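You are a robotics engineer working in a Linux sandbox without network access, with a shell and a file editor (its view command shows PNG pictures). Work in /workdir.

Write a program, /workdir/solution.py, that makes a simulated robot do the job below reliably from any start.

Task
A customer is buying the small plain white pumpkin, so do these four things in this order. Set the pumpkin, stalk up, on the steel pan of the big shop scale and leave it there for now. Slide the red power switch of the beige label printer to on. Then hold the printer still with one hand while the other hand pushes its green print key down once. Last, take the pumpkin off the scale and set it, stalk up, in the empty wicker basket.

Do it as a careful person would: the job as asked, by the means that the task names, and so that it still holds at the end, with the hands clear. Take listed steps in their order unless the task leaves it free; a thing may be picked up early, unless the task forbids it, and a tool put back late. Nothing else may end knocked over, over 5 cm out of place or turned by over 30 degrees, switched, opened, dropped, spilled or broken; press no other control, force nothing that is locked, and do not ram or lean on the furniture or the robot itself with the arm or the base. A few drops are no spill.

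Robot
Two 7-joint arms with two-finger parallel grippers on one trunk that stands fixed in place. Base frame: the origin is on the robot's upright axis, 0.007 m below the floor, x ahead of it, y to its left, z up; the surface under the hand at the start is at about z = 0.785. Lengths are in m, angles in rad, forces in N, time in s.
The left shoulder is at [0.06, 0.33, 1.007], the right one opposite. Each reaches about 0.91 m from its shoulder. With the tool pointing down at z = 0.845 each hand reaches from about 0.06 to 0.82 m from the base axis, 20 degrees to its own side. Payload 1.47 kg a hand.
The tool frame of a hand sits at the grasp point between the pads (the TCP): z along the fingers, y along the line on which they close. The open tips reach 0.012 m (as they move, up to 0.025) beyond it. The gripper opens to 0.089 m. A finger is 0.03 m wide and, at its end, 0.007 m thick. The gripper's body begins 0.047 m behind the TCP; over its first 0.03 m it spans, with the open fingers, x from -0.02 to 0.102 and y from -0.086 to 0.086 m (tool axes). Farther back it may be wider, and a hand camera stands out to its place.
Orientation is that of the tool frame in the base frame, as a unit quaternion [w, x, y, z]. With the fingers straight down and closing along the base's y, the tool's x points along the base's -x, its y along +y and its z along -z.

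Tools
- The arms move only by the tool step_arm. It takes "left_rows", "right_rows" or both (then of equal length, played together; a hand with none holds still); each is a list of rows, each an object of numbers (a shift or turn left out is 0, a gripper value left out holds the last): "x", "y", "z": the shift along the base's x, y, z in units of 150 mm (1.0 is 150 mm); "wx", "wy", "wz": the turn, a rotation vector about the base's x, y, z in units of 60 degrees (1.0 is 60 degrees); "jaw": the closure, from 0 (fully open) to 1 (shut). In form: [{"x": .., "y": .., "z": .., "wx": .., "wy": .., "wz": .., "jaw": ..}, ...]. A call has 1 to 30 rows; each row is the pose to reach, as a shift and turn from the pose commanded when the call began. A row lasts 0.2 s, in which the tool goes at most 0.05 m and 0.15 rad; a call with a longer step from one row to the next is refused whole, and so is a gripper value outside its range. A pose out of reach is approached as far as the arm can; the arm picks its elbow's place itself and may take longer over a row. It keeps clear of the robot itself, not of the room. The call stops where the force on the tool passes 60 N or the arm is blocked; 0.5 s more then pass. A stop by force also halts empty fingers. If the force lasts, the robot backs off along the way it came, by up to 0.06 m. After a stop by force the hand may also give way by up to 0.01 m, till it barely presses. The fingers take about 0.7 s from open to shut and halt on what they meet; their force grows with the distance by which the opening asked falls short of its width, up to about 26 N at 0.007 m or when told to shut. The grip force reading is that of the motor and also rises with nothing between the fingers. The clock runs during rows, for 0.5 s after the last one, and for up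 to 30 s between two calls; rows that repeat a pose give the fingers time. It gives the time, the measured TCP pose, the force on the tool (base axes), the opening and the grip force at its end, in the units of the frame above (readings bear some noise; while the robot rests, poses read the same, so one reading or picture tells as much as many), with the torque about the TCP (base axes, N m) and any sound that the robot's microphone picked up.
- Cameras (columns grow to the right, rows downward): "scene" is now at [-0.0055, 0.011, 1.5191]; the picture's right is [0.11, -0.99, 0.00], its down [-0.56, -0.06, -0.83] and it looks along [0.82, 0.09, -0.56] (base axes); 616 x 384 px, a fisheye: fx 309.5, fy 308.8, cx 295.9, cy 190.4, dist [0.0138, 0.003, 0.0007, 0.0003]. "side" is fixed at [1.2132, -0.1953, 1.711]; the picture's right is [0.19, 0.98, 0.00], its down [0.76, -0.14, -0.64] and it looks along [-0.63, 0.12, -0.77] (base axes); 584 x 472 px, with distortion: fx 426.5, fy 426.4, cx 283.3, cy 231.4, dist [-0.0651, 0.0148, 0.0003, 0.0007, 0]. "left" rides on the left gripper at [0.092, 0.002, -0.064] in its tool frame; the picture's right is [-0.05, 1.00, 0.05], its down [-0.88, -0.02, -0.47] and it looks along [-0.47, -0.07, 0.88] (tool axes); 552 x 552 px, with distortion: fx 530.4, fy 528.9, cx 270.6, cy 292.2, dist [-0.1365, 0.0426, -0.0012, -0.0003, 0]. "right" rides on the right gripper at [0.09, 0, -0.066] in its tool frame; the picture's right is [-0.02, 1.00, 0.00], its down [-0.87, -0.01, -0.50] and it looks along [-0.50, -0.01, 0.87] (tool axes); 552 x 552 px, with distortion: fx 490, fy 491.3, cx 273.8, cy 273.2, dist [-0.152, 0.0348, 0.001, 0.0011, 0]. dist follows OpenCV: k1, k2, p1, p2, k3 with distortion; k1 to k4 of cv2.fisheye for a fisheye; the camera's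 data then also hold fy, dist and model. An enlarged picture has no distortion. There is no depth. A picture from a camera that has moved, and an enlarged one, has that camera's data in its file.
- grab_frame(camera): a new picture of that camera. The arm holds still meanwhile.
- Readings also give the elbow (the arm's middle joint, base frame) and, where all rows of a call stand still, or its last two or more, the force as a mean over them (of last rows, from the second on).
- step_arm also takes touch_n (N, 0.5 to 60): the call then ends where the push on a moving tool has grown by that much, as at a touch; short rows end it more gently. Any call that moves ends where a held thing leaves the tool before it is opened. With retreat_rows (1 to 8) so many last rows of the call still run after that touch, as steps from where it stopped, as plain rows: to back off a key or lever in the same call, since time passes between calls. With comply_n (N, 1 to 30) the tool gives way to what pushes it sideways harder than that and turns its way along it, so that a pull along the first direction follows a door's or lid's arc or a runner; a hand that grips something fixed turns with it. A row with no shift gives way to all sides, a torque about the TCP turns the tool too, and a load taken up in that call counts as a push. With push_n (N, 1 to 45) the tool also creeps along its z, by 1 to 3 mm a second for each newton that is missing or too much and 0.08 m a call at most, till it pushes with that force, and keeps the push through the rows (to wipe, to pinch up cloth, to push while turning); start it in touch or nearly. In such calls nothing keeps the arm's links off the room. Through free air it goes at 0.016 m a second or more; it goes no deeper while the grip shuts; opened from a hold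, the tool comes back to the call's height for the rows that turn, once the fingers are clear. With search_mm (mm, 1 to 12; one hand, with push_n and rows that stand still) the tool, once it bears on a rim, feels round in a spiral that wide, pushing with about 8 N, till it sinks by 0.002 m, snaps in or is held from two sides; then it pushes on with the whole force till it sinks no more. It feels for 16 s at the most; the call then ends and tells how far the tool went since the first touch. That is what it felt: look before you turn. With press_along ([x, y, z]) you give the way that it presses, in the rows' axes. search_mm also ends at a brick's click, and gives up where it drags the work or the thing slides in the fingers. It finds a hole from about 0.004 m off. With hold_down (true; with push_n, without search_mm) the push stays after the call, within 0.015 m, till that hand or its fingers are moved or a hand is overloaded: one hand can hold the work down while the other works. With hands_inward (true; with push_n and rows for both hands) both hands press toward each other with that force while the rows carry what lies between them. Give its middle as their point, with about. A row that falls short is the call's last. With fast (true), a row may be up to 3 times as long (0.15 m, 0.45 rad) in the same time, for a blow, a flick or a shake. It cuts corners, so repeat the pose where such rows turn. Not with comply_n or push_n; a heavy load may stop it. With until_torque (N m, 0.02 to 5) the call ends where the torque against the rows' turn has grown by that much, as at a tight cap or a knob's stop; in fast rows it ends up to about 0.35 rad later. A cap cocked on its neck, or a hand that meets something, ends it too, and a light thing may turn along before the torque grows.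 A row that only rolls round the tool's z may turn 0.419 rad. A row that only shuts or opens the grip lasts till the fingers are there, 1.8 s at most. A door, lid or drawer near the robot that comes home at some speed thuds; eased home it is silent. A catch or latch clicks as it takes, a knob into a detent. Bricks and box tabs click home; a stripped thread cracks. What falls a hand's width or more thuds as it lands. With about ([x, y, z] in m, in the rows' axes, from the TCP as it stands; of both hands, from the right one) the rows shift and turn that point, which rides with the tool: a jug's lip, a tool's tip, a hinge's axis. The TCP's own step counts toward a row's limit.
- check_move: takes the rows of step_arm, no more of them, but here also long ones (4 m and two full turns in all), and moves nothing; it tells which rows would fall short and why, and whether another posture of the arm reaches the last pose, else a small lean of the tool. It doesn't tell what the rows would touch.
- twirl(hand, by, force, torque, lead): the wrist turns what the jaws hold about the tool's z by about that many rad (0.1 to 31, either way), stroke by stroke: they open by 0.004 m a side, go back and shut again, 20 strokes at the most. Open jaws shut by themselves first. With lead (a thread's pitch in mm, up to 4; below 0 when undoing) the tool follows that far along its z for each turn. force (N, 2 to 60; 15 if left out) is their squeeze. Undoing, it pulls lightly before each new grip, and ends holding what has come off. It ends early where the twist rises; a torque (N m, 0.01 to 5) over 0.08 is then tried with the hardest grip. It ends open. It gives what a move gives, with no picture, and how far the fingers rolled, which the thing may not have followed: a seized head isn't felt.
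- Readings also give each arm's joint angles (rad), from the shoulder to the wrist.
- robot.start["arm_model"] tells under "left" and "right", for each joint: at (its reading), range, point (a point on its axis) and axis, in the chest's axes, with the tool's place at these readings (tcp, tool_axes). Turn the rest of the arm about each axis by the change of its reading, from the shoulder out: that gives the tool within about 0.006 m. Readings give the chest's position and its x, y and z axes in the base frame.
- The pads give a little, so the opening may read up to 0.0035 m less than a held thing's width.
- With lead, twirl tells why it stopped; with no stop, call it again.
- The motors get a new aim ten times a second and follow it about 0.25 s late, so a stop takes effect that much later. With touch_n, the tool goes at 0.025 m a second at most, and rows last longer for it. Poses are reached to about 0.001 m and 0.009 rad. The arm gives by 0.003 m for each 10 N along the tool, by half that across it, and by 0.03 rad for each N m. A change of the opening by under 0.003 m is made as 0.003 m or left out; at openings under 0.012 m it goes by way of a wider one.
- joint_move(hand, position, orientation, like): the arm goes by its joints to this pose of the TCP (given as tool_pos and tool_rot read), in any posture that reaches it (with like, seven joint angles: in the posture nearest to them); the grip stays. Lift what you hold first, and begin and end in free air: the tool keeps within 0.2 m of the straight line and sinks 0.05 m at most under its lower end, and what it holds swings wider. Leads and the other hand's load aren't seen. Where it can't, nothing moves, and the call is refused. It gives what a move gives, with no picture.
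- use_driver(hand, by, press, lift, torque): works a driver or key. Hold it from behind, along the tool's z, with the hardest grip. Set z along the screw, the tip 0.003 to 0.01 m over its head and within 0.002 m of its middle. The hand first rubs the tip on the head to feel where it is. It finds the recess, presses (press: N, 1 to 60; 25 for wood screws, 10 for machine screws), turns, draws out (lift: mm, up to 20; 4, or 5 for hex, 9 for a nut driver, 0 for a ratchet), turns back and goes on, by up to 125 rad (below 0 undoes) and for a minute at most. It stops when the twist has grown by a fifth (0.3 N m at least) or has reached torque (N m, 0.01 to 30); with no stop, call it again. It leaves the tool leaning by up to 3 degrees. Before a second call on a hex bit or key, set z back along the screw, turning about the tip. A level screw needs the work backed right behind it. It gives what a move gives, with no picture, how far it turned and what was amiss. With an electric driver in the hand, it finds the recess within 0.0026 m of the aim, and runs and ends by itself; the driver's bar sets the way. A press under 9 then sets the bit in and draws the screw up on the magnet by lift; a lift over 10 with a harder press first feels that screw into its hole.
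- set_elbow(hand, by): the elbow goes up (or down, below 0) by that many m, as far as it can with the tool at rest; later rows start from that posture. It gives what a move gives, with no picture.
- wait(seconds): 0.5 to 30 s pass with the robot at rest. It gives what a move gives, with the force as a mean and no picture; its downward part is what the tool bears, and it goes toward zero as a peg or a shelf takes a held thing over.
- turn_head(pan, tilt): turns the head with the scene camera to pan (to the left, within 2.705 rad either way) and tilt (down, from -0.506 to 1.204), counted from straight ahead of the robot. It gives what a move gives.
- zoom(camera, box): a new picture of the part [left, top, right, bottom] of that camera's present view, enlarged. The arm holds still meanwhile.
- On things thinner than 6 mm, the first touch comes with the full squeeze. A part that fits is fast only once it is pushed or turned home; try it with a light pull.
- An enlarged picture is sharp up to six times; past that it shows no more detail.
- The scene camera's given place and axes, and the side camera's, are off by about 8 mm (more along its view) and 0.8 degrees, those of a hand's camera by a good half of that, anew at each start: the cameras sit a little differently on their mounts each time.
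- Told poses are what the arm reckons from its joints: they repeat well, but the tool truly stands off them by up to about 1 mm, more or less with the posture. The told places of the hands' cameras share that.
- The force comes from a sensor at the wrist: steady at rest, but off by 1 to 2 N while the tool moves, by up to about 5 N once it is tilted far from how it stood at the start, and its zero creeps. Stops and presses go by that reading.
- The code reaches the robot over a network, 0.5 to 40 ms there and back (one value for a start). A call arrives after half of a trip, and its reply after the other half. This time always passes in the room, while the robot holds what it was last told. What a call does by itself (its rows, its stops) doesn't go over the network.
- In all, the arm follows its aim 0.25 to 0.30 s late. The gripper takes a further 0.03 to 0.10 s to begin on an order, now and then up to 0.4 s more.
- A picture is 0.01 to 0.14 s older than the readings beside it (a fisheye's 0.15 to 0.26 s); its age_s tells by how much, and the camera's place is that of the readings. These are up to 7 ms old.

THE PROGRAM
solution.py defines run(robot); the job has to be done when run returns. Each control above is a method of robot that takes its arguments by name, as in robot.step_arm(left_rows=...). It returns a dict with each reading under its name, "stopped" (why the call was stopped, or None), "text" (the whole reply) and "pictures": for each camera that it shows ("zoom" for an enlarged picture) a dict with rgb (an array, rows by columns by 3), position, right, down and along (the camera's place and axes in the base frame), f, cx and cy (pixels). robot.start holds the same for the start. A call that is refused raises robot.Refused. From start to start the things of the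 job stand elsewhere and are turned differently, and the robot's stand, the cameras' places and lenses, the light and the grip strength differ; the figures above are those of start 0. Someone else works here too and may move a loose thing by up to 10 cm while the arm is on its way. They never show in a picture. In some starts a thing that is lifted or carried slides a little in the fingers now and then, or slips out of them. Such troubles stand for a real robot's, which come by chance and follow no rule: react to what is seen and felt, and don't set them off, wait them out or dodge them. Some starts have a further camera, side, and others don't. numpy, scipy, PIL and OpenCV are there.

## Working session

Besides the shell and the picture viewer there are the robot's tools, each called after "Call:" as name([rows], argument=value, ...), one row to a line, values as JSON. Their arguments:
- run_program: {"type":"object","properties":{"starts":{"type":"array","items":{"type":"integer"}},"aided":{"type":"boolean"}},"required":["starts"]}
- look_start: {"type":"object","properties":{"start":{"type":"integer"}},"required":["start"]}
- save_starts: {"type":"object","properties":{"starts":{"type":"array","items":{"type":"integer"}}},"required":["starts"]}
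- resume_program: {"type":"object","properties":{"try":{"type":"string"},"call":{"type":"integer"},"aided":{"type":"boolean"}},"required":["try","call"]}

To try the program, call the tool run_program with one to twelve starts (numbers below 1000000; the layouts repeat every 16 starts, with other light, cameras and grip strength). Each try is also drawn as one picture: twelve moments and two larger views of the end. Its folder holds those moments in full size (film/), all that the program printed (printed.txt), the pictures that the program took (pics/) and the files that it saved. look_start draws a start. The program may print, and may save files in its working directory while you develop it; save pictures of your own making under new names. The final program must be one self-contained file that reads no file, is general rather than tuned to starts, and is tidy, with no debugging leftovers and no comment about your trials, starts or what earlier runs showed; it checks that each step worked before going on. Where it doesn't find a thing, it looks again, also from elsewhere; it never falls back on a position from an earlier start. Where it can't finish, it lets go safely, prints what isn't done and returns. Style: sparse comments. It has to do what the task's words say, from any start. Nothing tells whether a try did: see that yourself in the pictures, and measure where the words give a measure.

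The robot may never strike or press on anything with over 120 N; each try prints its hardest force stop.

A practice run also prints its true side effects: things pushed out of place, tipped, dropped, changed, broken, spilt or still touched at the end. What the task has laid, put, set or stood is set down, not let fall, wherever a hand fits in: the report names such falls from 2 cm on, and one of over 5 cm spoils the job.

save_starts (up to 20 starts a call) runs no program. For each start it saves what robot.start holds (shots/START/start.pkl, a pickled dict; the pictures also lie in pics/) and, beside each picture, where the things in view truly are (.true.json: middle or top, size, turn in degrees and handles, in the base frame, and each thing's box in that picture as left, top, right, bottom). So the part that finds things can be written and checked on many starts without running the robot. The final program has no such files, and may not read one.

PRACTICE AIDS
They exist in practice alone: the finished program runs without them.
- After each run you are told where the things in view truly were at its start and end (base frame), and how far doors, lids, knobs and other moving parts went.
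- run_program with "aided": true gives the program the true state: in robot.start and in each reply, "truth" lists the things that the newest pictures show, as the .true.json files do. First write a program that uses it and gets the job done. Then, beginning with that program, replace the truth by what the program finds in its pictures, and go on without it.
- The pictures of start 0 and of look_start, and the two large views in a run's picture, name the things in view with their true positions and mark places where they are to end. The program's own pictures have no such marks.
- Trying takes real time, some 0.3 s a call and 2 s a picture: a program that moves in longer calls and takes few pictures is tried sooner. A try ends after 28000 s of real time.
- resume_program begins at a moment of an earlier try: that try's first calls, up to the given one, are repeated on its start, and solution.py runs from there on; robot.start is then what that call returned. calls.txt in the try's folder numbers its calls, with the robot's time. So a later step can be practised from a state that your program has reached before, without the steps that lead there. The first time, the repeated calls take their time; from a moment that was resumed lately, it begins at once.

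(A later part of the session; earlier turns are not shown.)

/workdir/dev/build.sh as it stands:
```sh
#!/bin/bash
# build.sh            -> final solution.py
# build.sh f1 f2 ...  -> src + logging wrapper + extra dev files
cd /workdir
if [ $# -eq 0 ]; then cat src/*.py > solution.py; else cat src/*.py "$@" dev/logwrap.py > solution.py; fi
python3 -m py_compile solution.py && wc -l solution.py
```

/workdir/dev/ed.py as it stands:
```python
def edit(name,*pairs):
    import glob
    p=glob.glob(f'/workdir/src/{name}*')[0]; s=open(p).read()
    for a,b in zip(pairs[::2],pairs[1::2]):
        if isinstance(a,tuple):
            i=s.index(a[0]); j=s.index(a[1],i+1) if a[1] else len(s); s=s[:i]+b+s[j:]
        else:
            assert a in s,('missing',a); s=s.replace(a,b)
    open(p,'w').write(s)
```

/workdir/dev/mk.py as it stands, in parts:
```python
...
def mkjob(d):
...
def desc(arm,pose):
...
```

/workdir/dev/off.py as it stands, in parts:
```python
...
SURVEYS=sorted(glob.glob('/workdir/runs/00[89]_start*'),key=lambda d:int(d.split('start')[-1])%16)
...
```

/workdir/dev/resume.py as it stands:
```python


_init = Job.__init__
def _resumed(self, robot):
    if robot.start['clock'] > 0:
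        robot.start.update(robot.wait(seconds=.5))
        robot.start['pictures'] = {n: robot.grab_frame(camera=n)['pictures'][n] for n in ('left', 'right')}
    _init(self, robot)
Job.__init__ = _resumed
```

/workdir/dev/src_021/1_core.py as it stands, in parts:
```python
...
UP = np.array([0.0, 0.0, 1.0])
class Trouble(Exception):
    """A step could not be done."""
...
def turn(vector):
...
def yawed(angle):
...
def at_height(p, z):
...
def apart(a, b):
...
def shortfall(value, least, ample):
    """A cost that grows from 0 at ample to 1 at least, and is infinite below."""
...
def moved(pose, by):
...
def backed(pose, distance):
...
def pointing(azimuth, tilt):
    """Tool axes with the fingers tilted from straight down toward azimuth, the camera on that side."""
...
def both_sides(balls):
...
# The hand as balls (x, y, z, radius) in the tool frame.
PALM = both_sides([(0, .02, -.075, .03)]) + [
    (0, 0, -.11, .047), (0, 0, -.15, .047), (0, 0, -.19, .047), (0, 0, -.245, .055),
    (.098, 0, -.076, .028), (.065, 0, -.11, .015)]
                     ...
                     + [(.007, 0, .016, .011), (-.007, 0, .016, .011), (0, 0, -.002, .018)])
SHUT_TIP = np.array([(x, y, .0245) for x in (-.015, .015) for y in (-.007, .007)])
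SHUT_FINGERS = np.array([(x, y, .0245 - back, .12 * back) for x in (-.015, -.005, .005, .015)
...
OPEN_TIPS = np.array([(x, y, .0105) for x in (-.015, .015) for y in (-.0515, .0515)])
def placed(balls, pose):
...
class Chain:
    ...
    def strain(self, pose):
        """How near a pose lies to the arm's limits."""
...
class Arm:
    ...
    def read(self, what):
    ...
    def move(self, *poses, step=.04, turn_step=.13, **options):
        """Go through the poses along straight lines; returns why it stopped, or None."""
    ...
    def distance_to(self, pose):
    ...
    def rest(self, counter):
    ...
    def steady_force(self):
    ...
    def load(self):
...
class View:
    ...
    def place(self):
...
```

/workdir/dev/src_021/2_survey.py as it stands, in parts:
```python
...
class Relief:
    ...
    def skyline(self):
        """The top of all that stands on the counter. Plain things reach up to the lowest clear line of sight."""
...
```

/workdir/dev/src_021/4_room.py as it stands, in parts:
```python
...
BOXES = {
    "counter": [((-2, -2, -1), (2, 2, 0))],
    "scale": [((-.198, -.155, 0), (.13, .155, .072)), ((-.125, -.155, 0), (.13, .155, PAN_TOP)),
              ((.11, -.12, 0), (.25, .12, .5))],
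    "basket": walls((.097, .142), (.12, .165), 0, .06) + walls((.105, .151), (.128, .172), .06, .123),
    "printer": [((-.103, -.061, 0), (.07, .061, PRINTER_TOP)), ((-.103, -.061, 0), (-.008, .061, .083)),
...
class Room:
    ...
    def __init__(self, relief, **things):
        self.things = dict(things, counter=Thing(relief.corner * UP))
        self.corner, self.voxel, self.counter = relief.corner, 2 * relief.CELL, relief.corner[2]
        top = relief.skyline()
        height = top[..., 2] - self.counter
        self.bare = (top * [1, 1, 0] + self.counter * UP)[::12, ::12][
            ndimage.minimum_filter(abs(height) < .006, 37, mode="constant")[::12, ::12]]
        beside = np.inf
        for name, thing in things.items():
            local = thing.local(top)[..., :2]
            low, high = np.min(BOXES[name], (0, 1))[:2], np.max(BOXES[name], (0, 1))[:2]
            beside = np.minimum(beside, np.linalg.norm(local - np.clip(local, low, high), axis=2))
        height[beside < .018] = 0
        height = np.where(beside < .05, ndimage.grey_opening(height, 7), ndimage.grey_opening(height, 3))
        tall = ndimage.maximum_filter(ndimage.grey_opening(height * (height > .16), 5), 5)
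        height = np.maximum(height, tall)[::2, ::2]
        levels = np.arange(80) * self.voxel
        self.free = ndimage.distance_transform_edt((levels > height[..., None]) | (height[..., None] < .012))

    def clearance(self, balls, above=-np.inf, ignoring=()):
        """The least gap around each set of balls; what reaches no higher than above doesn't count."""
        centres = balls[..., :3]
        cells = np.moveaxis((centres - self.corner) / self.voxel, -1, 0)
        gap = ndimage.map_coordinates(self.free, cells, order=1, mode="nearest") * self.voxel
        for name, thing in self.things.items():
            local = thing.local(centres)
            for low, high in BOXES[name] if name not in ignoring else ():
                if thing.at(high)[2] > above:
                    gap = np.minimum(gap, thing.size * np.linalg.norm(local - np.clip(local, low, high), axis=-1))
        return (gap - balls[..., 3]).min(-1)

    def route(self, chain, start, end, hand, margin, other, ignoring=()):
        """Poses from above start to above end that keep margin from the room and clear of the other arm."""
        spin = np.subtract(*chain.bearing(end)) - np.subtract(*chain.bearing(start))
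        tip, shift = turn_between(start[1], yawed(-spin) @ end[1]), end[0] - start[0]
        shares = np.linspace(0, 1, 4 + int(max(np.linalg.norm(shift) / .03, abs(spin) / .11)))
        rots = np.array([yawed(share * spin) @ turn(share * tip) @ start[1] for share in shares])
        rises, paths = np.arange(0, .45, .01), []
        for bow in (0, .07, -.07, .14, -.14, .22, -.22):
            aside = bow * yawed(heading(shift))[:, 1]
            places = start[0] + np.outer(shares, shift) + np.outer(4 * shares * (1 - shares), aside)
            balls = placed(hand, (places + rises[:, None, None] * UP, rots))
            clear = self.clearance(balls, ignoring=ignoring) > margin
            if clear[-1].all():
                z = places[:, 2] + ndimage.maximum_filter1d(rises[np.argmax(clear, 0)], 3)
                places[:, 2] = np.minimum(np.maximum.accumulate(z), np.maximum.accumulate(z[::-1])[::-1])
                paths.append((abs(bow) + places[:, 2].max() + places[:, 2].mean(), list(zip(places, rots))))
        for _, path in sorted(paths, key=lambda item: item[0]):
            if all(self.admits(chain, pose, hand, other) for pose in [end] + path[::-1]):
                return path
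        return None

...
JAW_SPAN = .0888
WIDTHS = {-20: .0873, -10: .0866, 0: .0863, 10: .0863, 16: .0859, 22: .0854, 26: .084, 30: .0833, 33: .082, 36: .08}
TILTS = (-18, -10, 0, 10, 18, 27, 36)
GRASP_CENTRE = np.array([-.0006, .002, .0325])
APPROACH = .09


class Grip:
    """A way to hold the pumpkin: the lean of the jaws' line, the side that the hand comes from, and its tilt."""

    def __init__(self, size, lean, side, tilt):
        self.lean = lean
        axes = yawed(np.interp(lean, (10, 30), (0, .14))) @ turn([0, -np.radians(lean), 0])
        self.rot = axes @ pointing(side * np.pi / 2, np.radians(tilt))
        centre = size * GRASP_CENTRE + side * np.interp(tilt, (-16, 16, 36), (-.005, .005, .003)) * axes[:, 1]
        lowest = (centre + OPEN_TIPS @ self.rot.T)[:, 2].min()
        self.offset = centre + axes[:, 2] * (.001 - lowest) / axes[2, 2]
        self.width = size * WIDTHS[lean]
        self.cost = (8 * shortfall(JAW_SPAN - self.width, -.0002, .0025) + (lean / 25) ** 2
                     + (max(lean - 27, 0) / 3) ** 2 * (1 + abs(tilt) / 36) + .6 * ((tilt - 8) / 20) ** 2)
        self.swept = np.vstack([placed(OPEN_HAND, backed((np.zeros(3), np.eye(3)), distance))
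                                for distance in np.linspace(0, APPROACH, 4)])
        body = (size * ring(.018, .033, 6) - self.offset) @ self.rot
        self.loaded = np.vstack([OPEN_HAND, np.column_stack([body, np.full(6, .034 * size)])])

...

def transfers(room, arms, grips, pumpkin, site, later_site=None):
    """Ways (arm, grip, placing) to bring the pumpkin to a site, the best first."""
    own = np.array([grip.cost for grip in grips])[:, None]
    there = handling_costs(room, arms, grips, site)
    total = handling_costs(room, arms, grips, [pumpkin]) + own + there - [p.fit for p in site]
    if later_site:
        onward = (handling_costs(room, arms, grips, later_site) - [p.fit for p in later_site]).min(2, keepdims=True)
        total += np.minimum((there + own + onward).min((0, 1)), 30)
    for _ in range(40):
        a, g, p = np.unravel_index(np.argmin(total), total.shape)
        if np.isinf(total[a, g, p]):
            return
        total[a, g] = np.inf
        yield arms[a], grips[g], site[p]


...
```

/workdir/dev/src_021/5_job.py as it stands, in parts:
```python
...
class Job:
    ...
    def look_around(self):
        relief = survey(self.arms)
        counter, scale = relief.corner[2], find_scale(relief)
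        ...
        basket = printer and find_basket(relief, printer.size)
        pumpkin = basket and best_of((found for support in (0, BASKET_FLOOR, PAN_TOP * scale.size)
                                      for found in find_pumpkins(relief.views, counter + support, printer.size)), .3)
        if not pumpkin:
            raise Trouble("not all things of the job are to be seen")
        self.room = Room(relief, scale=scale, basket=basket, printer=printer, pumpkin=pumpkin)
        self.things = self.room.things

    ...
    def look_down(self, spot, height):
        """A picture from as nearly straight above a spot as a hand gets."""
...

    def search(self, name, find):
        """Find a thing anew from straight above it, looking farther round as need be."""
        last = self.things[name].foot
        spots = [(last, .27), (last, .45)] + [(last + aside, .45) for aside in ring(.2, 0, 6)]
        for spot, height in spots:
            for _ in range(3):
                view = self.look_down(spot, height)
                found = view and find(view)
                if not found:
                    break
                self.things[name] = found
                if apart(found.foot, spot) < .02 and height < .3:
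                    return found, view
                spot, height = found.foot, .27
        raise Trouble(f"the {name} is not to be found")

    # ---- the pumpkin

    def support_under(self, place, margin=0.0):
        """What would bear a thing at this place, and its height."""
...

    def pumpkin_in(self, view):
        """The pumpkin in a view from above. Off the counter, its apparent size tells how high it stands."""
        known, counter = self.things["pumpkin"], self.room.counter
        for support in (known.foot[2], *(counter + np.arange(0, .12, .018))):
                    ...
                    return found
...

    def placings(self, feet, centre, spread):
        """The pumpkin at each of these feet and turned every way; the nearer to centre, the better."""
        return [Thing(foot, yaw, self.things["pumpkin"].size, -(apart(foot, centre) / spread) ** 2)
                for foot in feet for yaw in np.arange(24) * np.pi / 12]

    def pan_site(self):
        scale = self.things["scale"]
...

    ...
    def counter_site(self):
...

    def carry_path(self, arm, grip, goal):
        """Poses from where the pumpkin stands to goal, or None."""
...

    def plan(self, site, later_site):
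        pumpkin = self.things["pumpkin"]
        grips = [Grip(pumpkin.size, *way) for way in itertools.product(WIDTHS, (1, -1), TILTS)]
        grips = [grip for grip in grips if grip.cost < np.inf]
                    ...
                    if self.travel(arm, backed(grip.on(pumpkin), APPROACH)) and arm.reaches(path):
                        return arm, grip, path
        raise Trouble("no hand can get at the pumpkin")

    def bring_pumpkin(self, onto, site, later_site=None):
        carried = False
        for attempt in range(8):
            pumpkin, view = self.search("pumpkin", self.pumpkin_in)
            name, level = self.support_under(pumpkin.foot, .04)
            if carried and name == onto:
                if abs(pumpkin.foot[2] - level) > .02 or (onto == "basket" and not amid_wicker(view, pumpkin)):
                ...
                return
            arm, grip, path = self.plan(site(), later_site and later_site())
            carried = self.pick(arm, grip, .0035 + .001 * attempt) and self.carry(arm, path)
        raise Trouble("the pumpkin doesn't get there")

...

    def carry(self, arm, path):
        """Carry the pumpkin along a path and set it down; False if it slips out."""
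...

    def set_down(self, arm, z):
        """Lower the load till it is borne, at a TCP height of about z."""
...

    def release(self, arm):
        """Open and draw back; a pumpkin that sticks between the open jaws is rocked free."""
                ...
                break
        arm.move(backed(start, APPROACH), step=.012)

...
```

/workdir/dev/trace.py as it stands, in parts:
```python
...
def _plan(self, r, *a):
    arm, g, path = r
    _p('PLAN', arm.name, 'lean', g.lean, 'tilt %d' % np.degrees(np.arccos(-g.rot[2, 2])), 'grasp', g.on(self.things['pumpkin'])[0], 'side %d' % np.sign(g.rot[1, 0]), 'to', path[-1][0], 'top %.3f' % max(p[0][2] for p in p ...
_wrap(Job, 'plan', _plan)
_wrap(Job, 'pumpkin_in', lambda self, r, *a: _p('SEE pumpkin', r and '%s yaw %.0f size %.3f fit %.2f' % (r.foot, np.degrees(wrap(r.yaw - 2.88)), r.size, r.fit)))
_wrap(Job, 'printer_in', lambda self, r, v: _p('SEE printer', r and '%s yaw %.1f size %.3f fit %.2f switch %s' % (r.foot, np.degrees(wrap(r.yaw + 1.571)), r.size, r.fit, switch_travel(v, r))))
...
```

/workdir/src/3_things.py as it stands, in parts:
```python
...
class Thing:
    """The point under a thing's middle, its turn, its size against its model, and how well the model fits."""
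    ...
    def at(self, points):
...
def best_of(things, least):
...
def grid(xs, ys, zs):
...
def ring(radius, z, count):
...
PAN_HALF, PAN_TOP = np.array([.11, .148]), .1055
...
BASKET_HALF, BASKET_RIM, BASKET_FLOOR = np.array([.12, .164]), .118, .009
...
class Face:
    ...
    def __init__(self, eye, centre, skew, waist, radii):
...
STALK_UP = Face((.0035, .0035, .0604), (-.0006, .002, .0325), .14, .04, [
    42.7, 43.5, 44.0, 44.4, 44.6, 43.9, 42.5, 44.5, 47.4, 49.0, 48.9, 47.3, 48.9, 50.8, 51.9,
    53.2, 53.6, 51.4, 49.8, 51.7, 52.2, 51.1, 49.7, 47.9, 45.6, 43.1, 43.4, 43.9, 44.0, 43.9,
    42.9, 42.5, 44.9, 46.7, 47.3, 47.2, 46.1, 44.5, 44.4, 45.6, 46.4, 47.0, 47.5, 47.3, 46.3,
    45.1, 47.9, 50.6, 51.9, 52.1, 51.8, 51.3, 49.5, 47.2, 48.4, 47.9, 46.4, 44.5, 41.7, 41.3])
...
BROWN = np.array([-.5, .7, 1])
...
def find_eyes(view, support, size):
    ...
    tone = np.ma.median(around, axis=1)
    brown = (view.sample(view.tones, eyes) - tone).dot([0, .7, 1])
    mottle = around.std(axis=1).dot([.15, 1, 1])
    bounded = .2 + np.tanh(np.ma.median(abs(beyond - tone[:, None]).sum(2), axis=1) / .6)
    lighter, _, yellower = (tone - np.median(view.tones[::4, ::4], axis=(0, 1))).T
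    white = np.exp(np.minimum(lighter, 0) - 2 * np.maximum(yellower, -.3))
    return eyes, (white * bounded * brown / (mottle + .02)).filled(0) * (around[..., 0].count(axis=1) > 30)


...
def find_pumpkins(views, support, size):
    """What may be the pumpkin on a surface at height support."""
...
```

```bash
cd /workdir/dev && cat > t30.py <<'E'
import pickle,numpy as np,itertools
data=pickle.load(open('eyes.pkl','rb'))
for dark,lw,b0,ml in itertools.product((0,.25,.5),(0,2,4),(.2,.6),(.15,.3)):
    R={}
    for k,foot,(e,c,sd,b,rel,tone) in data:
        w=np.exp((lw*np.minimum(rel[:,0]-.25,0) if lw else np.minimum(rel[:,0],0))-2*np.maximum(rel[:,2],-.3))
        lk=w*(b0+np.tanh(b/.6))*(c@[-dark,.7,1])/(sd@[ml,1,1]+.02); near=np.linalg.norm(e[:,:2]-foot[:2],axis=1)<.015
        t=(lk*near).max(); R.setdefault(k,[]).append(((lk>t).sum(),t,t/np.sort(lk*~near)[-7]))
    print(dark,lw,b0,ml,*['%s maxrank %d min %.1f margin %.1f |'%(k,np.max(v,0)[0],np.min(v,0)[1],np.min(v,0)[2]) for k,v in R.items()])
E
python3 t30.py 2>/dev/null
```

```text
0 0 0.2 0.15 low maxrank 0 min 6.0 margin 9.6 | pan maxrank 1 min 1.3 margin 1.4 | down maxrank 6 min 1.6 margin 1.0 |
0 0 0.2 0.3 low maxrank 0 min 5.4 margin 9.4 | pan maxrank 2 min 1.1 margin 1.4 | down maxrank 3 min 1.5 margin 1.1 |
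0 0 0.6 0.15 low maxrank 0 min 8.5 margin 8.2 | pan maxrank 1 min 2.8 margin 2.1 | down maxrank 8 min 2.1 margin 0.9 |
0 0 0.6 0.3 low maxrank 0 min 7.6 margin 8.4 | pan maxrank 1 min 2.4 margin 2.1 | down maxrank 7 min 2.0 margin 1.0 |
0 2 0.2 0.15 low maxrank 0 min 5.7 margin 17.6 | pan maxrank 0 min 1.3 margin 2.5 | down maxrank 1 min 1.6 margin 1.8 |
0 2 0.2 0.3 low maxrank 0 min 5.1 margin 18.4 | pan maxrank 0 min 1.1 margin 2.4 | down maxrank 1 min 1.5 margin 1.8 |
0 2 0.6 0.15 low maxrank 0 min 8.2 margin 13.3 | pan maxrank 0 min 2.8 margin 2.7 | down maxrank 2 min 2.1 margin 1.6 |
0 2 0.6 0.3 low maxrank 0 min 7.3 margin 13.5 | pan maxrank 0 min 2.4 margin 2.6 | down maxrank 2 min 2.0 margin 1.6 |
0 4 0.2 0.15 low maxrank 0 min 5.5 margin 27.7 | pan maxrank 0 min 1.3 margin 3.2 | down maxrank 1 min 1.6 margin 2.2 |
0 4 0.2 0.3 low maxrank 0 min 4.9 margin 28.6 | pan maxrank 0 min 1.1 margin 3.2 | down maxrank 1 min 1.5 margin 2.2 |
0 4 0.6 0.15 low maxrank 0 min 7.8 margin 18.9 | pan maxrank 0 min 2.5 margin 3.5 | down maxrank 1 min 2.1 margin 1.9 |
0 4 0.6 0.3 low maxrank 0 min 7.0 margin 21.5 | pan maxrank 0 min 2.2 margin 3.7 | down maxrank 1 min 2.0 margin 1.9 |
0.25 0 0.2 0.15 low maxrank 0 min 7.1 margin 4.9 | pan maxrank 1 min 1.6 margin 1.4 | down maxrank 1 min 3.7 margin 2.0 |
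0.25 0 0.2 0.3 low maxrank 0 min 6.4 margin 5.2 | pan maxrank 2 min 1.4 margin 1.4 | down maxrank 1 min 3.3 margin 2.1 |
0.25 0 0.6 0.15 low maxrank 0 min 10.2 margin 3.7 | pan maxrank 1 min 3.5 margin 1.8 | down maxrank 1 min 5.2 margin 1.4 |
0.25 0 0.6 0.3 low maxrank 0 min 9.1 margin 4.0 | pan maxrank 1 min 3.0 margin 1.9 | down maxrank 1 min 4.6 margin 1.5 |
0.25 2 0.2 0.15 low maxrank 0 min 6.8 margin 7.5 | pan maxrank 1 min 1.6 margin 2.0 | down maxrank 1 min 3.7 margin 3.0 |
0.25 2 0.2 0.3 low maxrank 0 min 6.1 margin 7.7 | pan maxrank 1 min 1.4 margin 2.2 | down maxrank 1 min 3.3 margin 3.3 |
0.25 2 0.6 0.15 low maxrank 0 min 9.7 margin 5.8 | pan maxrank 0 min 3.4 margin 2.3 | down maxrank 1 min 5.2 margin 2.0 |
0.25 2 0.6 0.3 low maxrank 0 min 8.7 margin 6.4 | pan maxrank 0 min 3.0 margin 2.4 | down maxrank 1 min 4.6 margin 2.2 |
0.25 4 0.2 0.15 low maxrank 0 min 6.5 margin 11.5 | pan maxrank 0 min 1.6 margin 2.4 | down maxrank 1 min 3.7 margin 3.4 |
0.25 4 0.2 0.3 low maxrank 0 min 5.9 margin 11.6 | pan maxrank 0 min 1.4 margin 2.6 | down maxrank 1 min 3.3 margin 3.7 |
0.25 4 0.6 0.15 low maxrank 0 min 9.3 margin 8.2 | pan maxrank 0 min 3.0 margin 2.7 | down maxrank 1 min 5.2 margin 2.5 |
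0.25 4 0.6 0.3 low maxrank 0 min 8.4 margin 9.0 | pan maxrank 0 min 2.7 margin 2.8 | down maxrank 1 min 4.6 margin 2.8 |
0.5 0 0.2 0.15 low maxrank 0 min 8.3 margin 3.6 | pan maxrank 4 min 2.0 margin 1.2 | down maxrank 2 min 5.3 margin 2.0 |
0.5 0 0.2 0.3 low maxrank 0 min 7.4 margin 3.6 | pan maxrank 4 min 1.7 margin 1.2 | down maxrank 1 min 4.7 margin 2.2 |
0.5 0 0.6 0.15 low maxrank 0 min 11.8 margin 2.6 | pan maxrank 2 min 4.2 margin 1.5 | down maxrank 2 min 7.3 margin 1.4 |
0.5 0 0.6 0.3 low maxrank 0 min 10.6 margin 2.8 | pan maxrank 1 min 3.6 margin 1.6 | down maxrank 1 min 6.5 margin 1.5 |
0.5 2 0.2 0.15 low maxrank 0 min 7.9 margin 5.6 | pan maxrank 1 min 2.0 margin 1.8 | down maxrank 1 min 5.3 margin 2.7 |
0.5 2 0.2 0.3 low maxrank 0 min 7.1 margin 5.7 | pan maxrank 1 min 1.7 margin 1.8 | down maxrank 1 min 4.7 margin 3.0 |
0.5 2 0.6 0.15 low maxrank 0 min 11.3 margin 4.1 | pan maxrank 0 min 4.0 margin 1.9 | down maxrank 2 min 7.3 margin 2.0 |
0.5 2 0.6 0.3 low maxrank 0 min 10.1 margin 4.5 | pan maxrank 0 min 3.6 margin 2.1 | down maxrank 1 min 6.5 margin 2.2 |
0.5 4 0.2 0.15 low maxrank 0 min 7.6 margin 8.5 | pan maxrank 0 min 2.0 margin 2.0 | down maxrank 1 min 5.3 margin 3.1 |
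0.5 4 0.2 0.3 low maxrank 0 min 6.8 margin 8.8 | pan maxrank 0 min 1.7 margin 2.5 | down maxrank 1 min 4.7 margin 3.4 |
0.5 4 0.6 0.15 low maxrank 0 min 10.8 margin 6.2 | pan maxrank 0 min 3.6 margin 2.4 | down maxrank 1 min 7.3 margin 2.3 |
0.5 4 0.6 0.3 low maxrank 0 min 9.7 margin 6.6 | pan maxrank 0 min 3.2 margin 2.7 | down maxrank 1 min 6.5 margin 2.6 |
```

```bash
cd /workdir/dev && python3 - <<'E'
from ed import edit
edit('3',
'.dot([0, .7, 1])','.dot(BROWN)',
'.dot([.15, 1, 1])','.dot([.3, 1, 1])',
'bounded = .2 +','bounded = .4 +',
'np.exp(np.minimum(lighter, 0) - 2','np.exp(3 * np.minimum(lighter - .25, 0) - 2')
edit('4',
('''        top = relief.skyline()
''','    def clearance'),'''        self.top = relief.skyline()
        flat = ndimage.minimum_filter(abs(self.top[..., 2] - self.counter) < .006, 37, mode="constant")
        self.bare = (self.top * [1, 1, 0] + self.counter * UP)[::12, ::12][flat[::12, ::12]]
        self.beside, self.free = np.inf, None
        self.cut_out(things)

    def cut_out(self, things):
        """Take known things out of the skyline, and measure the free space round the rest."""
        for name, thing in things.items():
            local = thing.local(self.top)[..., :2]
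            low, high = np.min(BOXES[name], (0, 1))[:2], np.max(BOXES[name], (0, 1))[:2]
            self.beside = np.minimum(self.beside, np.linalg.norm(local - np.clip(local, low, high), axis=2))
        height = (self.top[..., 2] - self.counter) * (self.beside > .018)
        height = np.where(self.beside < .05, ndimage.grey_opening(height, 7), ndimage.grey_opening(height, 3))
        tall = ndimage.maximum_filter(ndimage.grey_opening(height * (height > .16), 5), 5)
        height = np.maximum(height, tall)[::2, ::2]
        levels = np.arange(80) * self.voxel
        self.free = ndimage.distance_transform_edt((levels > height[..., None]) | (height[..., None] < .012))

    def put(self, name, thing):
        self.things[name] = thing
        if self.clearance(np.r_[thing.at(.025 * UP), 0][None], ignoring=self.things) < .001:
            self.cut_out({name: thing})

''',
'abs(spin) / .11)))','np.linalg.norm([*tip, spin]) / .11)))',
'TILTS = (-18,','TILTS = (-28, -18,',
'''GRASP_CENTRE = np.array([-.0006, .002, .0325])
APPROACH = .09
''','''APPROACH = .09

# Turned over this far and stood on its edge, an upturned pumpkin rolls toward the hand and onto its base.
TURNOVER, EDGE_HEIGHT, ROLL_OUT = turn([1.85, 0, 0]), .047, .06
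''',
('    def __init__(self, size, lean, side, tilt)','def transfers'),'''    def __init__(self, pumpkin, lean, side, tilt):
        size, self.lean = pumpkin.size, lean
        axes = yawed(np.interp(lean, (10, 30), (0, pumpkin.face.skew))) @ turn([0, -np.radians(lean), 0])
        self.rot = axes @ pointing(side * np.pi / 2, np.radians(tilt))
        self.centre = size * pumpkin.face.centre
        aim = self.centre + side * np.interp(tilt, (-16, 16, 36), (-.005, .005, .003)) * axes[:, 1]
        lowest = (aim + OPEN_TIPS @ self.rot.T)[:, 2].min()
        self.offset = aim + axes[:, 2] * (.001 - lowest) / axes[2, 2]
        self.width = size * WIDTHS[lean]
        self.cost = (8 * shortfall(JAW_SPAN - self.width, -.0002, .0025) + (lean / 25) ** 2
                     + (max(lean - 27, 0) / 3) ** 2 * (1 + abs(tilt) / 36) + .6 * ((tilt - 8) / 20) ** 2)
        body = (size * ring(.018, .033, 6) - self.offset) @ self.rot
        self.loaded = np.vstack([OPEN_HAND, np.column_stack([body, np.full(6, .034 * size)])])

    def pose(self, foot, rot, on_edge):
        if on_edge:
            rot = rot @ TURNOVER
            foot = foot + EDGE_HEIGHT * UP - rot @ self.centre
        return foot + rot @ self.offset, rot @ self.rot

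    def on(self, pumpkin):
        return self.pose(pumpkin.foot, yawed(pumpkin.yaw), pumpkin.on_edge)


def handling_costs(room, arms, grips, placings):
    """For each arm, grip and placing of the pumpkin: how awkward it is to take or leave it there."""
    feet, rots = np.array([p.foot for p in placings]), np.array([yawed(p.yaw) for p in placings])
    on_edge, costs = placings[0].on_edge, np.zeros((len(arms), len(grips), len(placings)))
    retreat = APPROACH + ROLL_OUT * on_edge
    swept = np.vstack([OPEN_HAND - (0, 0, back, 0) for back in np.arange(0, retreat + .01, .03)])
    for i, grip in enumerate(grips):
        pose = grip.pose(feet, rots, on_edge)
        costs[:, i] = [np.max([arm.chain.strain(p) for p in (pose, moved(pose, .05 * UP), backed(pose, retreat))], 0)
                       for arm in arms]
        costs[:, i] += shortfall((placed(PALM, pose) @ [0, 0, 1, -1]).min(1) - feet[:, 2], .006, .015)
        near = np.isfinite(costs[:, i]).any(0)
        gap = room.clearance(placed(swept, (pose[0][near], pose[1][near])), feet[0, 2] + .012, ["pumpkin"])
        costs[:, i, near] += 3 * shortfall(gap, -.002, .025)
    return costs


''')
edit('1',
('PALM = both_sides','SHUT_TIP ='),'''PALM = np.array(both_sides([(0, .02, -.075, .03)]) + [
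    (0, 0, -.11, .047), (0, 0, -.15, .047), (0, 0, -.19, .047), (0, 0, -.245, .055),
    (.098, 0, -.076, .028), (.065, 0, -.11, .015)])
OPEN_HAND = np.vstack([PALM, both_sides([
    (.008, .047, .005, .008), (-.008, .047, .005, .008), (0, .048, -.012, .014),
    (0, .056, -.033, .017), (0, .067, -.052, .019), (0, .045, -.08, .02)])])
SHUT_HAND = np.vstack([PALM, both_sides([(0, .017, -.03, .02), (0, .022, -.055, .022)]),
                       (.007, 0, .016, .011), (-.007, 0, .016, .011), (0, 0, -.002, .018)])
''')
edit('5',
('        pumpkin = basket and best_of','        self.room = Room'),'''        if not basket:
            raise Trouble("not all things of the job are to be seen")
        last = self.things.get("pumpkin") or Thing(basket.foot, size=printer.size)
        pumpkin = best_of((replace(found, size=last.size) for support in (0, BASKET_FLOOR, PAN_TOP * scale.size)
                           for found in find_pumpkins(relief.views, counter + support, last.size)), .4) or last
''',
('    def search','    # ---- the pumpkin'),'''    def search(self, name, find):
        """Find a thing anew from straight above it, looking over the whole counter if need be."""
        last = self.things[name].foot
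        elsewhere = grid((.3, .55, .8), np.linspace(-.62, .62, 6), self.room.counter)
        for i, spot in enumerate([last, last, *sorted(elsewhere, key=partial(apart, last))]):
            for close in (i == 0, True, True):
                view = self.look_down(spot, .27 if close else .45)
                found = view and find(view)
                if not found:
                    break
                if close and apart(found.foot, spot) < .02:
                    if found.fit < .6:
                        break
                    self.room.put(name, found)
                    return found, view
                spot = found.foot
        raise Trouble(f"the {name} is not to be found")

''',
('        known, counter = self.things["pumpkin"], self.room.counter','    def placings'),'''        known, counter, guesses = self.things["pumpkin"], self.room.counter, []
        for support in (known.foot[2], *np.arange(counter, counter + .12, .07 * (view.place[2] - counter))):
            if not best_of(guesses, .75):
                guesses += find_pumpkins([view], support, known.size)
        found = best_of(guesses, .45)
        if not found:
            return None
        middle = view.place + (found.at(found.face.waist) - view.place) * known.size / found.size
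        foot = middle - known.size * found.face.waist
        if abs(foot[2] - counter) < .007 and found.foot[2] == counter:
            return found
        return replace(found, foot=foot, size=known.size)

''',
('    def placings','    def pan_site'),'''    def placings(self, feet, centre, spread):
        """The pumpkin at each of these feet and turned every way; the nearer to centre, the better."""
        return [replace(self.things["pumpkin"], foot=foot, yaw=yaw, fit=-(apart(foot, centre) / spread) ** 2)
                for foot in feet for yaw in np.arange(24) * np.pi / 12]

''',
'''    def carry_path''','''    def righting_site(self):
        return [replace(placing, foot=placing.at((0, ROLL_OUT, 0)), on_edge=True) for placing in self.counter_site()]

    def carry_path''',
'''            arm, grip, path = self.plan(site(), later_site and later_site())
''','''            sites = (site(), later_site and later_site()) if pumpkin.face is STALK_UP else (self.righting_site(), None)
            arm, grip, path, goal = self.plan(*sites)
''',
'if carried and name == onto:','if carried and name == onto and pumpkin.face is STALK_UP:',
'self.carry(arm, path)','self.carry(arm, path, goal)',
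'return arm, grip, path','return arm, grip, path, goal',
'Grip(pumpkin.size, *way)','Grip(pumpkin, *way)',
'for attempt in range(8):','for attempt in range(12):',
'.0035 + .001 * attempt','.0035 + .0007 * attempt',
('    def carry(self','    def set_down'),'''    def carry(self, arm, path, goal):
        """Carry the pumpkin along a path and set it down; False if it slips out."""
        width, weight = arm.read("width"), arm.unladen - arm.read("mean force")[2]
        stopped = (arm.move(path[1], step=.007) or arm.move(path[2], step=.02)
                   or arm.move(*path[3:-2], step=.02, turn_step=.12) or arm.distance_to(path[-3]) > .02
                   or arm.move(path[-2], step=.005, touch_n=5))
        if stopped and arm.read("width") > width - .02:
            passed = np.argmin([arm.distance_to(pose) for pose in path])
            path = path[max(passed - 1, 1)::-1]
            arm.move(*path[:-1], step=.02, turn_step=.12)
        force, held = arm.steady_force()[2], arm.read("width") > width - .02
        arm.unladen = force + weight * held
        if held:
            self.set_down(arm, path[-1][0][2])
        held = arm.read("width") > width - .02
        foot = backed(arm.pose, ROLL_OUT * goal.on_edge)[0]
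        self.things["pumpkin"].foot = at_height(foot, self.support_under(foot)[1])
        self.release(arm, APPROACH + ROLL_OUT * goal.on_edge)
        if held and stopped:
            raise Trouble("the way with the pumpkin is barred")
        return held

''',
'def release(self, arm):','def release(self, arm, retreat=APPROACH):',
'arm.move(backed(start, APPROACH), step=.012)','arm.move(backed(start, retreat), step=.007)')
s=open('trace.py').read()
s=s.replace("arm, g, path = r","arm, g, path, goal = r").replace("'to', path[-1][0],","'to', path[-1][0], 'EDGE' * goal.on_edge,").replace("r and '%s yaw %.0f size %.3f fit %.2f' % (r.foot,","r and '%s %s yaw %.0f size %.3f fit %.2f' % (r.foot, 'up' if r.face is STALK_UP else 'DOWN',")
open('trace.py','w').write(s)
E
sed -n '/def find_pumpkins/,$p' ../src/3_things.py | head -5; grep -n "def fit_outline" -A12 ../src/3_things.py | grep Thing
```

```text
def find_pumpkins(views, support, size):
    """What may be the pumpkin on a surface at height support."""
    seen = [(view, *eye) for view in views for eye in zip(*find_eyes(view, support, size)) if eye[1] > 1]
    if not seen:
        return []
199-        turns = [Thing(eye - size * yawed(yaw) @ face.eye, yaw, size, face=face) for yaw in np.arange(0, 6.28, .09)]
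```

```bash
cd /workdir && python3 - <<'E'
import glob,re
for f in sorted(glob.glob('runs/01[679]*/trace.txt')+glob.glob('runs/021*/trace.txt')):
    t=open(f).read(); s=re.search('SURVEY.*',t)[0]
    print(f[5:16],[p.split()[-2] for p in s.split(';')[:4]],re.search(r'SEE pumpkin.*size (\S+)',t)[1],(re.search(r'SEE printer.*size (\S+)',t) or '  ')[1])
E
```

```text
016_start32 ['1.026', '1.017', '1.030', '1.034'] 1.034 1.028
016_start33 ['0.941', '0.932', '0.940', '0.942'] 0.936 0.931
016_start34 ['0.962', '0.952', '0.971', '0.962'] 0.964 0.959
016_start35 ['0.941', '0.945', '0.959', '0.952'] 0.948 0.946
016_start37 ['0.940', '0.939', '0.943', '0.942'] 0.940 0.937
016_start38 ['1.020', '1.017', '1.030', '1.020'] 1.020  
017_start33 ['0.941', '0.933', '0.939', '0.941'] 0.937 0.932
017_start37 ['0.941', '0.939', '0.943', '0.944'] 0.940 0.937
017_start38 ['1.020', '1.017', '1.030', '1.034'] 1.025 1.023
017_start39 ['1.020', '1.017', '1.028', '1.019'] 1.019 1.020
017_start40 ['0.941', '0.949', '0.983', '0.959'] 0.953 0.952
017_start42 ['0.941', '0.915', '0.937', '0.926'] 0.926 0.929
019_start37 ['0.941', '0.939', '0.942', '0.941'] 0.940 0.937
019_start38 ['1.020', '1.017', '1.031', '1.038'] 1.024 1.020
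019_start40 ['0.941', '0.949', '0.984', '0.959'] 0.954 0.952
019_start41 ['1.059', '1.050', '1.055', '1.052'] 1.053 1.052
019_start46 ['1.021', '1.017', '1.034', '1.031'] 1.032 1.029
021_start13 ['0.941', '0.928', '0.944', '0.942'] 0.938 0.935
021_start37 ['0.941', '0.939', '0.942', '0.930'] 0.930 0.937
021_start38 ['1.020', '1.017', '1.030', '1.025'] 1.025 1.021
021_start40 ['0.941', '0.949', '0.965', '0.948'] 0.948 0.951
```

```bash
cd /workdir/dev && python3 - <<'E'
from ed import edit
edit('5',
('        last = self.things.get("pumpkin") or','        self.room = Room'),'''        last = self.things.get("pumpkin")
        pumpkin = (best_of((found for support in (0, PAN_TOP * scale.size)
                            for found in find_pumpkins(relief.views, counter + support, printer.size)), .4)
                   or last or Thing(basket.foot, size=printer.size))
        pumpkin.size = (last or pumpkin).size
''',
('        middle = view.place + (found','    def placings'),'''        farther, on_counter = known.size / found.size, (counter - view.place[2]) / (found.foot - view.place)[2]
        if abs(farther - on_counter) < .026 and self.support_under(found.foot)[0] == "counter":
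            farther = on_counter
        return replace(found, foot=view.place + (found.foot - view.place) * farther, size=found.size * farther)

''')
E
cd .. && dev/build.sh dev/trace.py dev/resume.py && cd dev && cat > t31.py <<'E'
"righting plans offline"
from mk import *
for d in SURVEYS[:16]:
    J,T=mkjob(d) if not os.path.exists(d+'/room.pkl') else mkjob(d)
    p=J.things['pumpkin']; p.face=STALK_DOWN; o='%s s%.2f bare %d'%(d.split('start')[-1],p.size,len(J.room.bare))
    grips=[g for g in (Grip(p,*w) for w in itertools.product(WIDTHS,(1,-1),TILTS)) if g.cost<np.inf]
    for yaw in (0,2,4):
        p.yaw=yaw; t=time.time()
        for k,sites in enumerate(((J.righting_site(),None),(J.counter_site(),J.righting_site()))):
            r=next(((a,g,goal) for a,g,goal in transfers(J.room,J.arms,grips,p,*sites) if J.carry_path(a,g,goal)),None)
            if r:
                a,g,goal=r; o+=' | %s lean %d %s -> %s %s'%(('direct','via')[k],g.lean,desc(a,g.on(p))[:17],desc(a,g.on(goal))[2:17],goal.foot[:2].round(2)); break
        else: o+=' | NONE'
    print(o,'%.0fs'%(time.time()-t),flush=True)
E
timeout 560 python3 t31.py
```

```text
1433 solution.py
16 s1.02 bare 12 | direct lean 22 l tilt35 roll-2.6 -> tilt75 roll-1.1 [0.84 0.42] | direct lean -20 l tilt33 roll 1.5 -> tilt77 roll-1.0 [0.87 0.44] | via lean 26 l tilt31 roll-0.1 -> tilt31 roll-1.8 [0.82 0.36] 4s
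17 s0.93 bare 27 | direct lean 10 r tilt29 roll-1.4 -> tilt77 roll-0.9 [ 0.5  -0.02] | direct lean 10 r tilt29 roll 2.4 -> tilt77 roll-0.9 [ 0.5  -0.02] | direct lean 10 r tilt29 roll 0.6 -> tilt77 roll-0.9 [ 0.5  -0.02] 1s
2 s0.97 bare 32 | via lean -20 r tilt22 roll-1.4 -> tilt22 roll-1.1 [ 0.34 -0.36] | direct lean 10 l tilt29 roll 1.6 -> tilt77 roll-1.3 [ 0.35 -0.36] | direct lean 30 r tilt34 roll 1.1 -> tilt82 roll-1.7 [ 0.36 -0.3 ] 1s
19 s0.95 bare 48 | via lean -10 r tilt14 roll 1.8 -> tilt14 roll-1.3 [ 0.48 -0.31] | direct lean 30 r tilt34 roll 2.5 -> tilt82 roll-1.8 [ 0.47 -0.26] | direct lean -10 r tilt29 roll 0.5 -> tilt77 roll-1.6 [ 0.51 -0.26] 1s
20 s0.92 bare 8 | direct lean -10 r tilt29 roll-1.2 -> tilt77 roll 0.8 [ 0.54 -0.13] | direct lean -10 l tilt29 roll 1.5 -> tilt77 roll-1.0 [ 0.54 -0.13] | direct lean -10 r tilt29 roll 0.6 -> tilt77 roll 0.8 [ 0.54 -0.13] 1s
21 s0.94 bare 28 | direct lean 10 r tilt29 roll-1.1 -> tilt77 roll-1.5 [ 0.45 -0.21] | direct lean -10 l tilt29 roll 1.8 -> tilt77 roll-0.9 [ 0.48 -0.34] | via lean 0 l tilt10 roll-0.1 -> tilt10 roll 0.2 [0.39 0.12] 4s
6 s1.04 bare 24 | via lean 26 l tilt31 roll 0.3 -> tilt31 roll-0.2 [ 0.44 -0.12] | via lean 26 r tilt25 roll-0.7 -> tilt25 roll 1.4 [ 0.44 -0.12] | direct lean 26 r tilt37 roll 0.8 -> tilt74 roll-1.0 [ 0.48 -0.06] 1s
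23 s1.04 bare 26 | via lean 26 l tilt27 roll 0.5 -> tilt27 roll 0.4 [0.53 0.02] | via lean 26 r tilt25 roll-0.6 -> tilt25 roll 1.9 [0.53 0.02] | direct lean 36 r tilt39 roll 0.9 -> tilt80 roll 1.3 [0.49 0.1 ] 0s
24 s0.96 bare 41 | via lean 0 l tilt10 roll 0.5 -> tilt10 roll 0.9 [ 0.48 -0.07] | direct lean -10 l tilt29 roll 1.4 -> tilt77 roll-1.3 [ 0.54 -0.12] | direct lean -10 r tilt29 roll 0.9 -> tilt77 roll-1.0 [ 0.51 -0.02] 1s
25 s1.06 bare 52 | direct lean 30 r tilt34 roll-0.6 -> tilt82 roll-0.7 [0.53 0.04] | direct lean 26 l tilt37 roll 1.7 -> tilt74 roll-1.0 [0.59 0.01] | direct lean 30 r tilt34 roll 1.3 -> tilt82 roll-0.7 [0.53 0.04] 0s
26 s0.93 bare 13 | via lean 10 l tilt20 roll 0.6 -> tilt20 roll 1.4 [0.77 0.31] | direct lean -20 l tilt33 roll 1.6 -> tilt77 roll-1.2 [0.81 0.5 ] | direct lean 10 r tilt29 roll 0.7 -> tilt77 roll-0.9 [ 0.44 -0.65] 1s
27 s0.98 bare 28 | direct lean -10 r tilt29 roll-1.0 -> tilt77 roll-0.9 [ 0.53 -0.13] | direct lean -10 l tilt29 roll 1.4 -> tilt77 roll-1.3 [ 0.54 -0.17] | direct lean 10 r tilt29 roll 0.8 -> tilt77 roll-0.8 [ 0.56 -0.12] 1s
28 s0.95 bare 29 | direct lean 10 l tilt29 roll-2.4 -> tilt77 roll-0.5 [ 0.44 -0.34] | direct lean 10 l tilt29 roll 1.7 -> tilt77 roll-0.5 [ 0.44 -0.34] | direct lean 22 r tilt35 roll 1.0 -> tilt75 roll-1.5 [ 0.4  -0.26] 2s
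29 s0.94 bare 14 | direct lean 0 r tilt27 roll-1.2 -> tilt77 roll-1.2 [ 0.51 -0.17] | direct lean -20 l tilt33 roll 1.4 -> tilt77 roll-1.2 [ 0.59 -0.23] | direct lean 10 r tilt29 roll 0.6 -> tilt77 roll-1.1 [ 0.55 -0.11] 1s
14 s1.03 bare 7 | direct lean 26 l tilt37 roll-2.4 -> tilt74 roll-1.2 [0.79 0.37] | via lean 26 r tilt31 roll 2.7 -> tilt31 roll 0.0 [ 0.48 -0.12] | via lean 26 r tilt36 roll 1.1 -> tilt36 roll-0.0 [ 0.48 -0.12] 1s
31 s1.04 bare 28 | via lean 26 l tilt27 roll 0.4 -> tilt27 roll 1.5 [0.77 0.17] | direct lean 30 r tilt34 roll 2.6 -> tilt82 roll-1.7 [ 0.47 -0.2 ] | direct lean 26 r tilt37 roll 1.0 -> tilt74 roll-1.4 [ 0.48 -0.2 ] 0s
```

```bash
cd /workdir/dev && python3 - <<'E'
from ed import edit
edit('4',
'flat = ndimage.minimum_filter(abs(self.top[..., 2] - self.counter) < .006, 37, mode="constant")',
'flat = ndimage.distance_transform_edt(abs(self.top[..., 2] - self.counter) < .006) * relief.CELL > .075')
edit('5',
'''        return [replace(placing, foot=placing.at((0, ROLL_OUT, 0)), on_edge=True) for placing in self.counter_site()]
''','''        site = [replace(placing, foot=placing.at((0, ROLL_OUT, 0)), on_edge=True) for placing in self.counter_site()]
        return [placing for placing in site
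                if self.room.gap_at(placing.at(EDGE_HEIGHT * UP), ignoring=["counter", "pumpkin"]) > .06]
''')
edit('4',
'self.clearance(np.r_[thing.at(.025 * UP), 0][None], ignoring=self.things)','self.gap_at(thing.at(.025 * UP), ignoring=self.things)',
'    def route(self','''    def gap_at(self, point, ignoring):
        return self.clearance(np.array([[*point, 0]]), ignoring=ignoring)

    def route(self''')
E
cd .. && dev/build.sh dev/trace.py dev/resume.py
```

```text
1438 solution.py
```

Call:
resume_program(try="019_start46", call=264)

```text
start 46: the program ran to its end; ended at 828 s after 283 calls; force stops 0; side effects: white tipped; white was dropped, not set down; picture: runs/024_start46/film.png
truly, at the start (base frame, m): white pumpkin middle [0.507, -0.325, 0.822], turned 84.0 degrees; shop scale pan top [0.797, -0.26, 0.898], turned -95.0 degrees; power switch of the label printer middle [0.339, -0.156, 0.876], slid to 0.0 (shut 0.0, open 0.017); label printer middle [0.275, -0.143, 0.828], turned 123.0 degrees; print key middle [0.296, -0.092, 0.875], slid to -0.0 (shut 0.0, open 0.004); basket top [0.359, 0.291, 0.797], turned -95.0 degrees; rubber stamp middle [0.53, 0.172, 0.83], turned -52.0 degrees; ink pad middle [0.54, 0.038, 0.796], turned -59.0 degrees; lid of the label printer middle [0.229, -0.173, 0.872], turned to -0.0 degrees (shut 0.0, open 105.0); lid of the ink pad middle [0.605, 0.076, 0.791], turned to 180.0 degrees (shut 0.0, open 180.0); flask cup middle [0.514, -0.513, 1.029], turned 91.0 degrees; wicker basket middle [0.359, 0.291, 0.851], turned -95.0 degrees; order card middle [0.524, -0.102, 0.789], turned -106.0 degrees; full label roll middle [0.699, 0.064, 0.82], turned -50.0 degrees; sponge middle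 [0.596, 0.252, 0.806]
truly, at the end (base frame, m): white pumpkin middle [0.426, -0.118, 0.821], turned -8.0 degrees; shop scale pan top [0.797, -0.26, 0.898], turned -95.0 degrees; power switch of the label printer middle [0.329, -0.143, 0.876], slid to 0.0166 (shut 0.0, open 0.017); label printer middle [0.274, -0.143, 0.828], turned 123.0 degrees; print key middle [0.296, -0.092, 0.875], slid to -0.0 (shut 0.0, open 0.004); basket top [0.359, 0.291, 0.797], turned -95.0 degrees; flask cup middle [0.514, -0.513, 1.029], turned 91.0 degrees; vacuum flask middle [0.514, -0.513, 0.92], turned 91.0 degrees; onion squash middle [0.316, -0.505, 0.857], turned -107.0 degrees
truly, parts that move: power switch of the label printer slides from 0 (shut) to 17 (open) mm: 0 at the start, 0 to 16.6 on the way, 16.6 at the end; print key slides from 0 (shut) to 4 (open) mm: -0 at the start, -0 to -0 on the way, -0 at the end; lid of the label printer turns from 0 (shut) to 105 (open) degrees: -0 at the start, -0 to -0 on the way, -0 at the end; lid of the ink pad turns from 0 (shut) to 180 (open) degrees: 180 at the start, 180 to 180 on the way, 180 at the end; shop scale tare button slides from 0 (shut) to 2 (open) mm: -0 at the start, -0 to -0 on the way, -0 at the end
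Held up: no hand can get at the pumpkin.
Held up: no hand can get at the pumpkin.
Held up: no hand can get at the pumpkin.
Held up: no hand can get at the pumpkin.
Not done: setting the pumpkin on the scale, switching the printer on, pushing the print key, setting the pumpkin in the basket.
```

```bash
cd /workdir && grep -v 'survey\|follow_route' runs/024_start46/trace.txt | cut -c1-220 | head -12; cat > dev/t32.py <<'E'
from mk import *
import off
d='../runs/024_start46'; L=pickle.load(open(d+'/log.pkl','rb')); print([r['tag'] for n,p,r in L['looks']][14:20]); print(L['start'].keys())
E
cd dev; python3 t32.py
```

```text
 411.0 r jaw<look_around 2  p [ 0.6505 -0.069   0.9927] F [-0.2  0.   0.2] w 0.0884 oF [0. 0. 0.] j3 0.9  
 412.6 r look_around 5  p [ 0.6506 -0.0699  1.1797] F [ 0.2  0.4 -0.1] w 0.0884 oF [ 0. -0.  0.] j3 1.0  
 416.2 l jaw<look_around 2  p [0.3203 0.6797 1.2093] F [ 0.1 -0.1  0.1] w 0.0888 oF [ 0. -0.  0.] j3 -0.1  
 416.9 l look_around 1  p [0.3203 0.6797 1.2093] F [ 0.1 -0.2  0.4] w 0.0888 oF [0. 0. 0.] j3 -0.1  
 419.3 r look_around 1  p [ 0.4824 -0.4934  1.378 ] F [-0.4  0.2  0.3] w 0.0884 oF [0. 0. 0.] j3 0.0  
 422.6 r look_around 5  p [ 0.306  -0.5159  1.412 ] F [-0.1  0.1  0. ] w 0.0884 oF [-0. -0.  0.] j3 -0.1  
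 425.4 r look_around 6  p [ 0.3124 -0.412   1.4176] F [-0.4 -0.3  0.4] w 0.0884 oF [ 0. -0. -0.] j3 -0.2  
 429.1 r look_around 6  p [ 0.5265 -0.3259  1.367 ] F [-0.1  0.3  0.1] w 0.0888 oF [0. 0. 0.] j3 0.1  
 432.4 r look_around 5  p [ 0.3441 -0.2813  1.4162] F [-0.2 -0.1  0.3] w 0.0884 oF [-0.  0.  0.] j3 -0.0  
 435.3 r look_around 6  p [ 0.5009 -0.1518  1.3623] F [0.5 0.3 0.1] w 0.0888 oF [0. 0. 0.] j3 0.1  
 438.1 r look_around 6  p [ 0.3446 -0.1221  1.3925] F [-0.2  0.3  0.1] w 0.0888 oF [0. 0. 0.] j3 -0.0  
 441.6 l look_around 1  p [0.4791 0.5097 1.3693] F [ 0.2 -0.1  0.3] w 0.0888 oF [0. 0. 0.] j3 -0.0  
['survey/survey', 'survey/survey', 'search/look_down', 'survey/survey', 'survey/survey', 'survey/survey']
dict_keys(['stopped', 'text', 'clock', 'left_tool_pos', 'left_tool_rot', 'left_force', 'left_mean force', 'left_torque', 'left_width', 'left_grip_force', 'left_joint angles', 'left_elbow', 'right_tool_pos', 'right_tool_rot', 'right_force', 'right_mean force', 'right_torque', 'right_width', 'right_grip_force', 'right_joint angles', 'right_elbow', "right joints allow a turn about the tool's z of", 'chest position', 'chest axes', 'head pan, tilt', 'pictures', 'arm_model'])
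```

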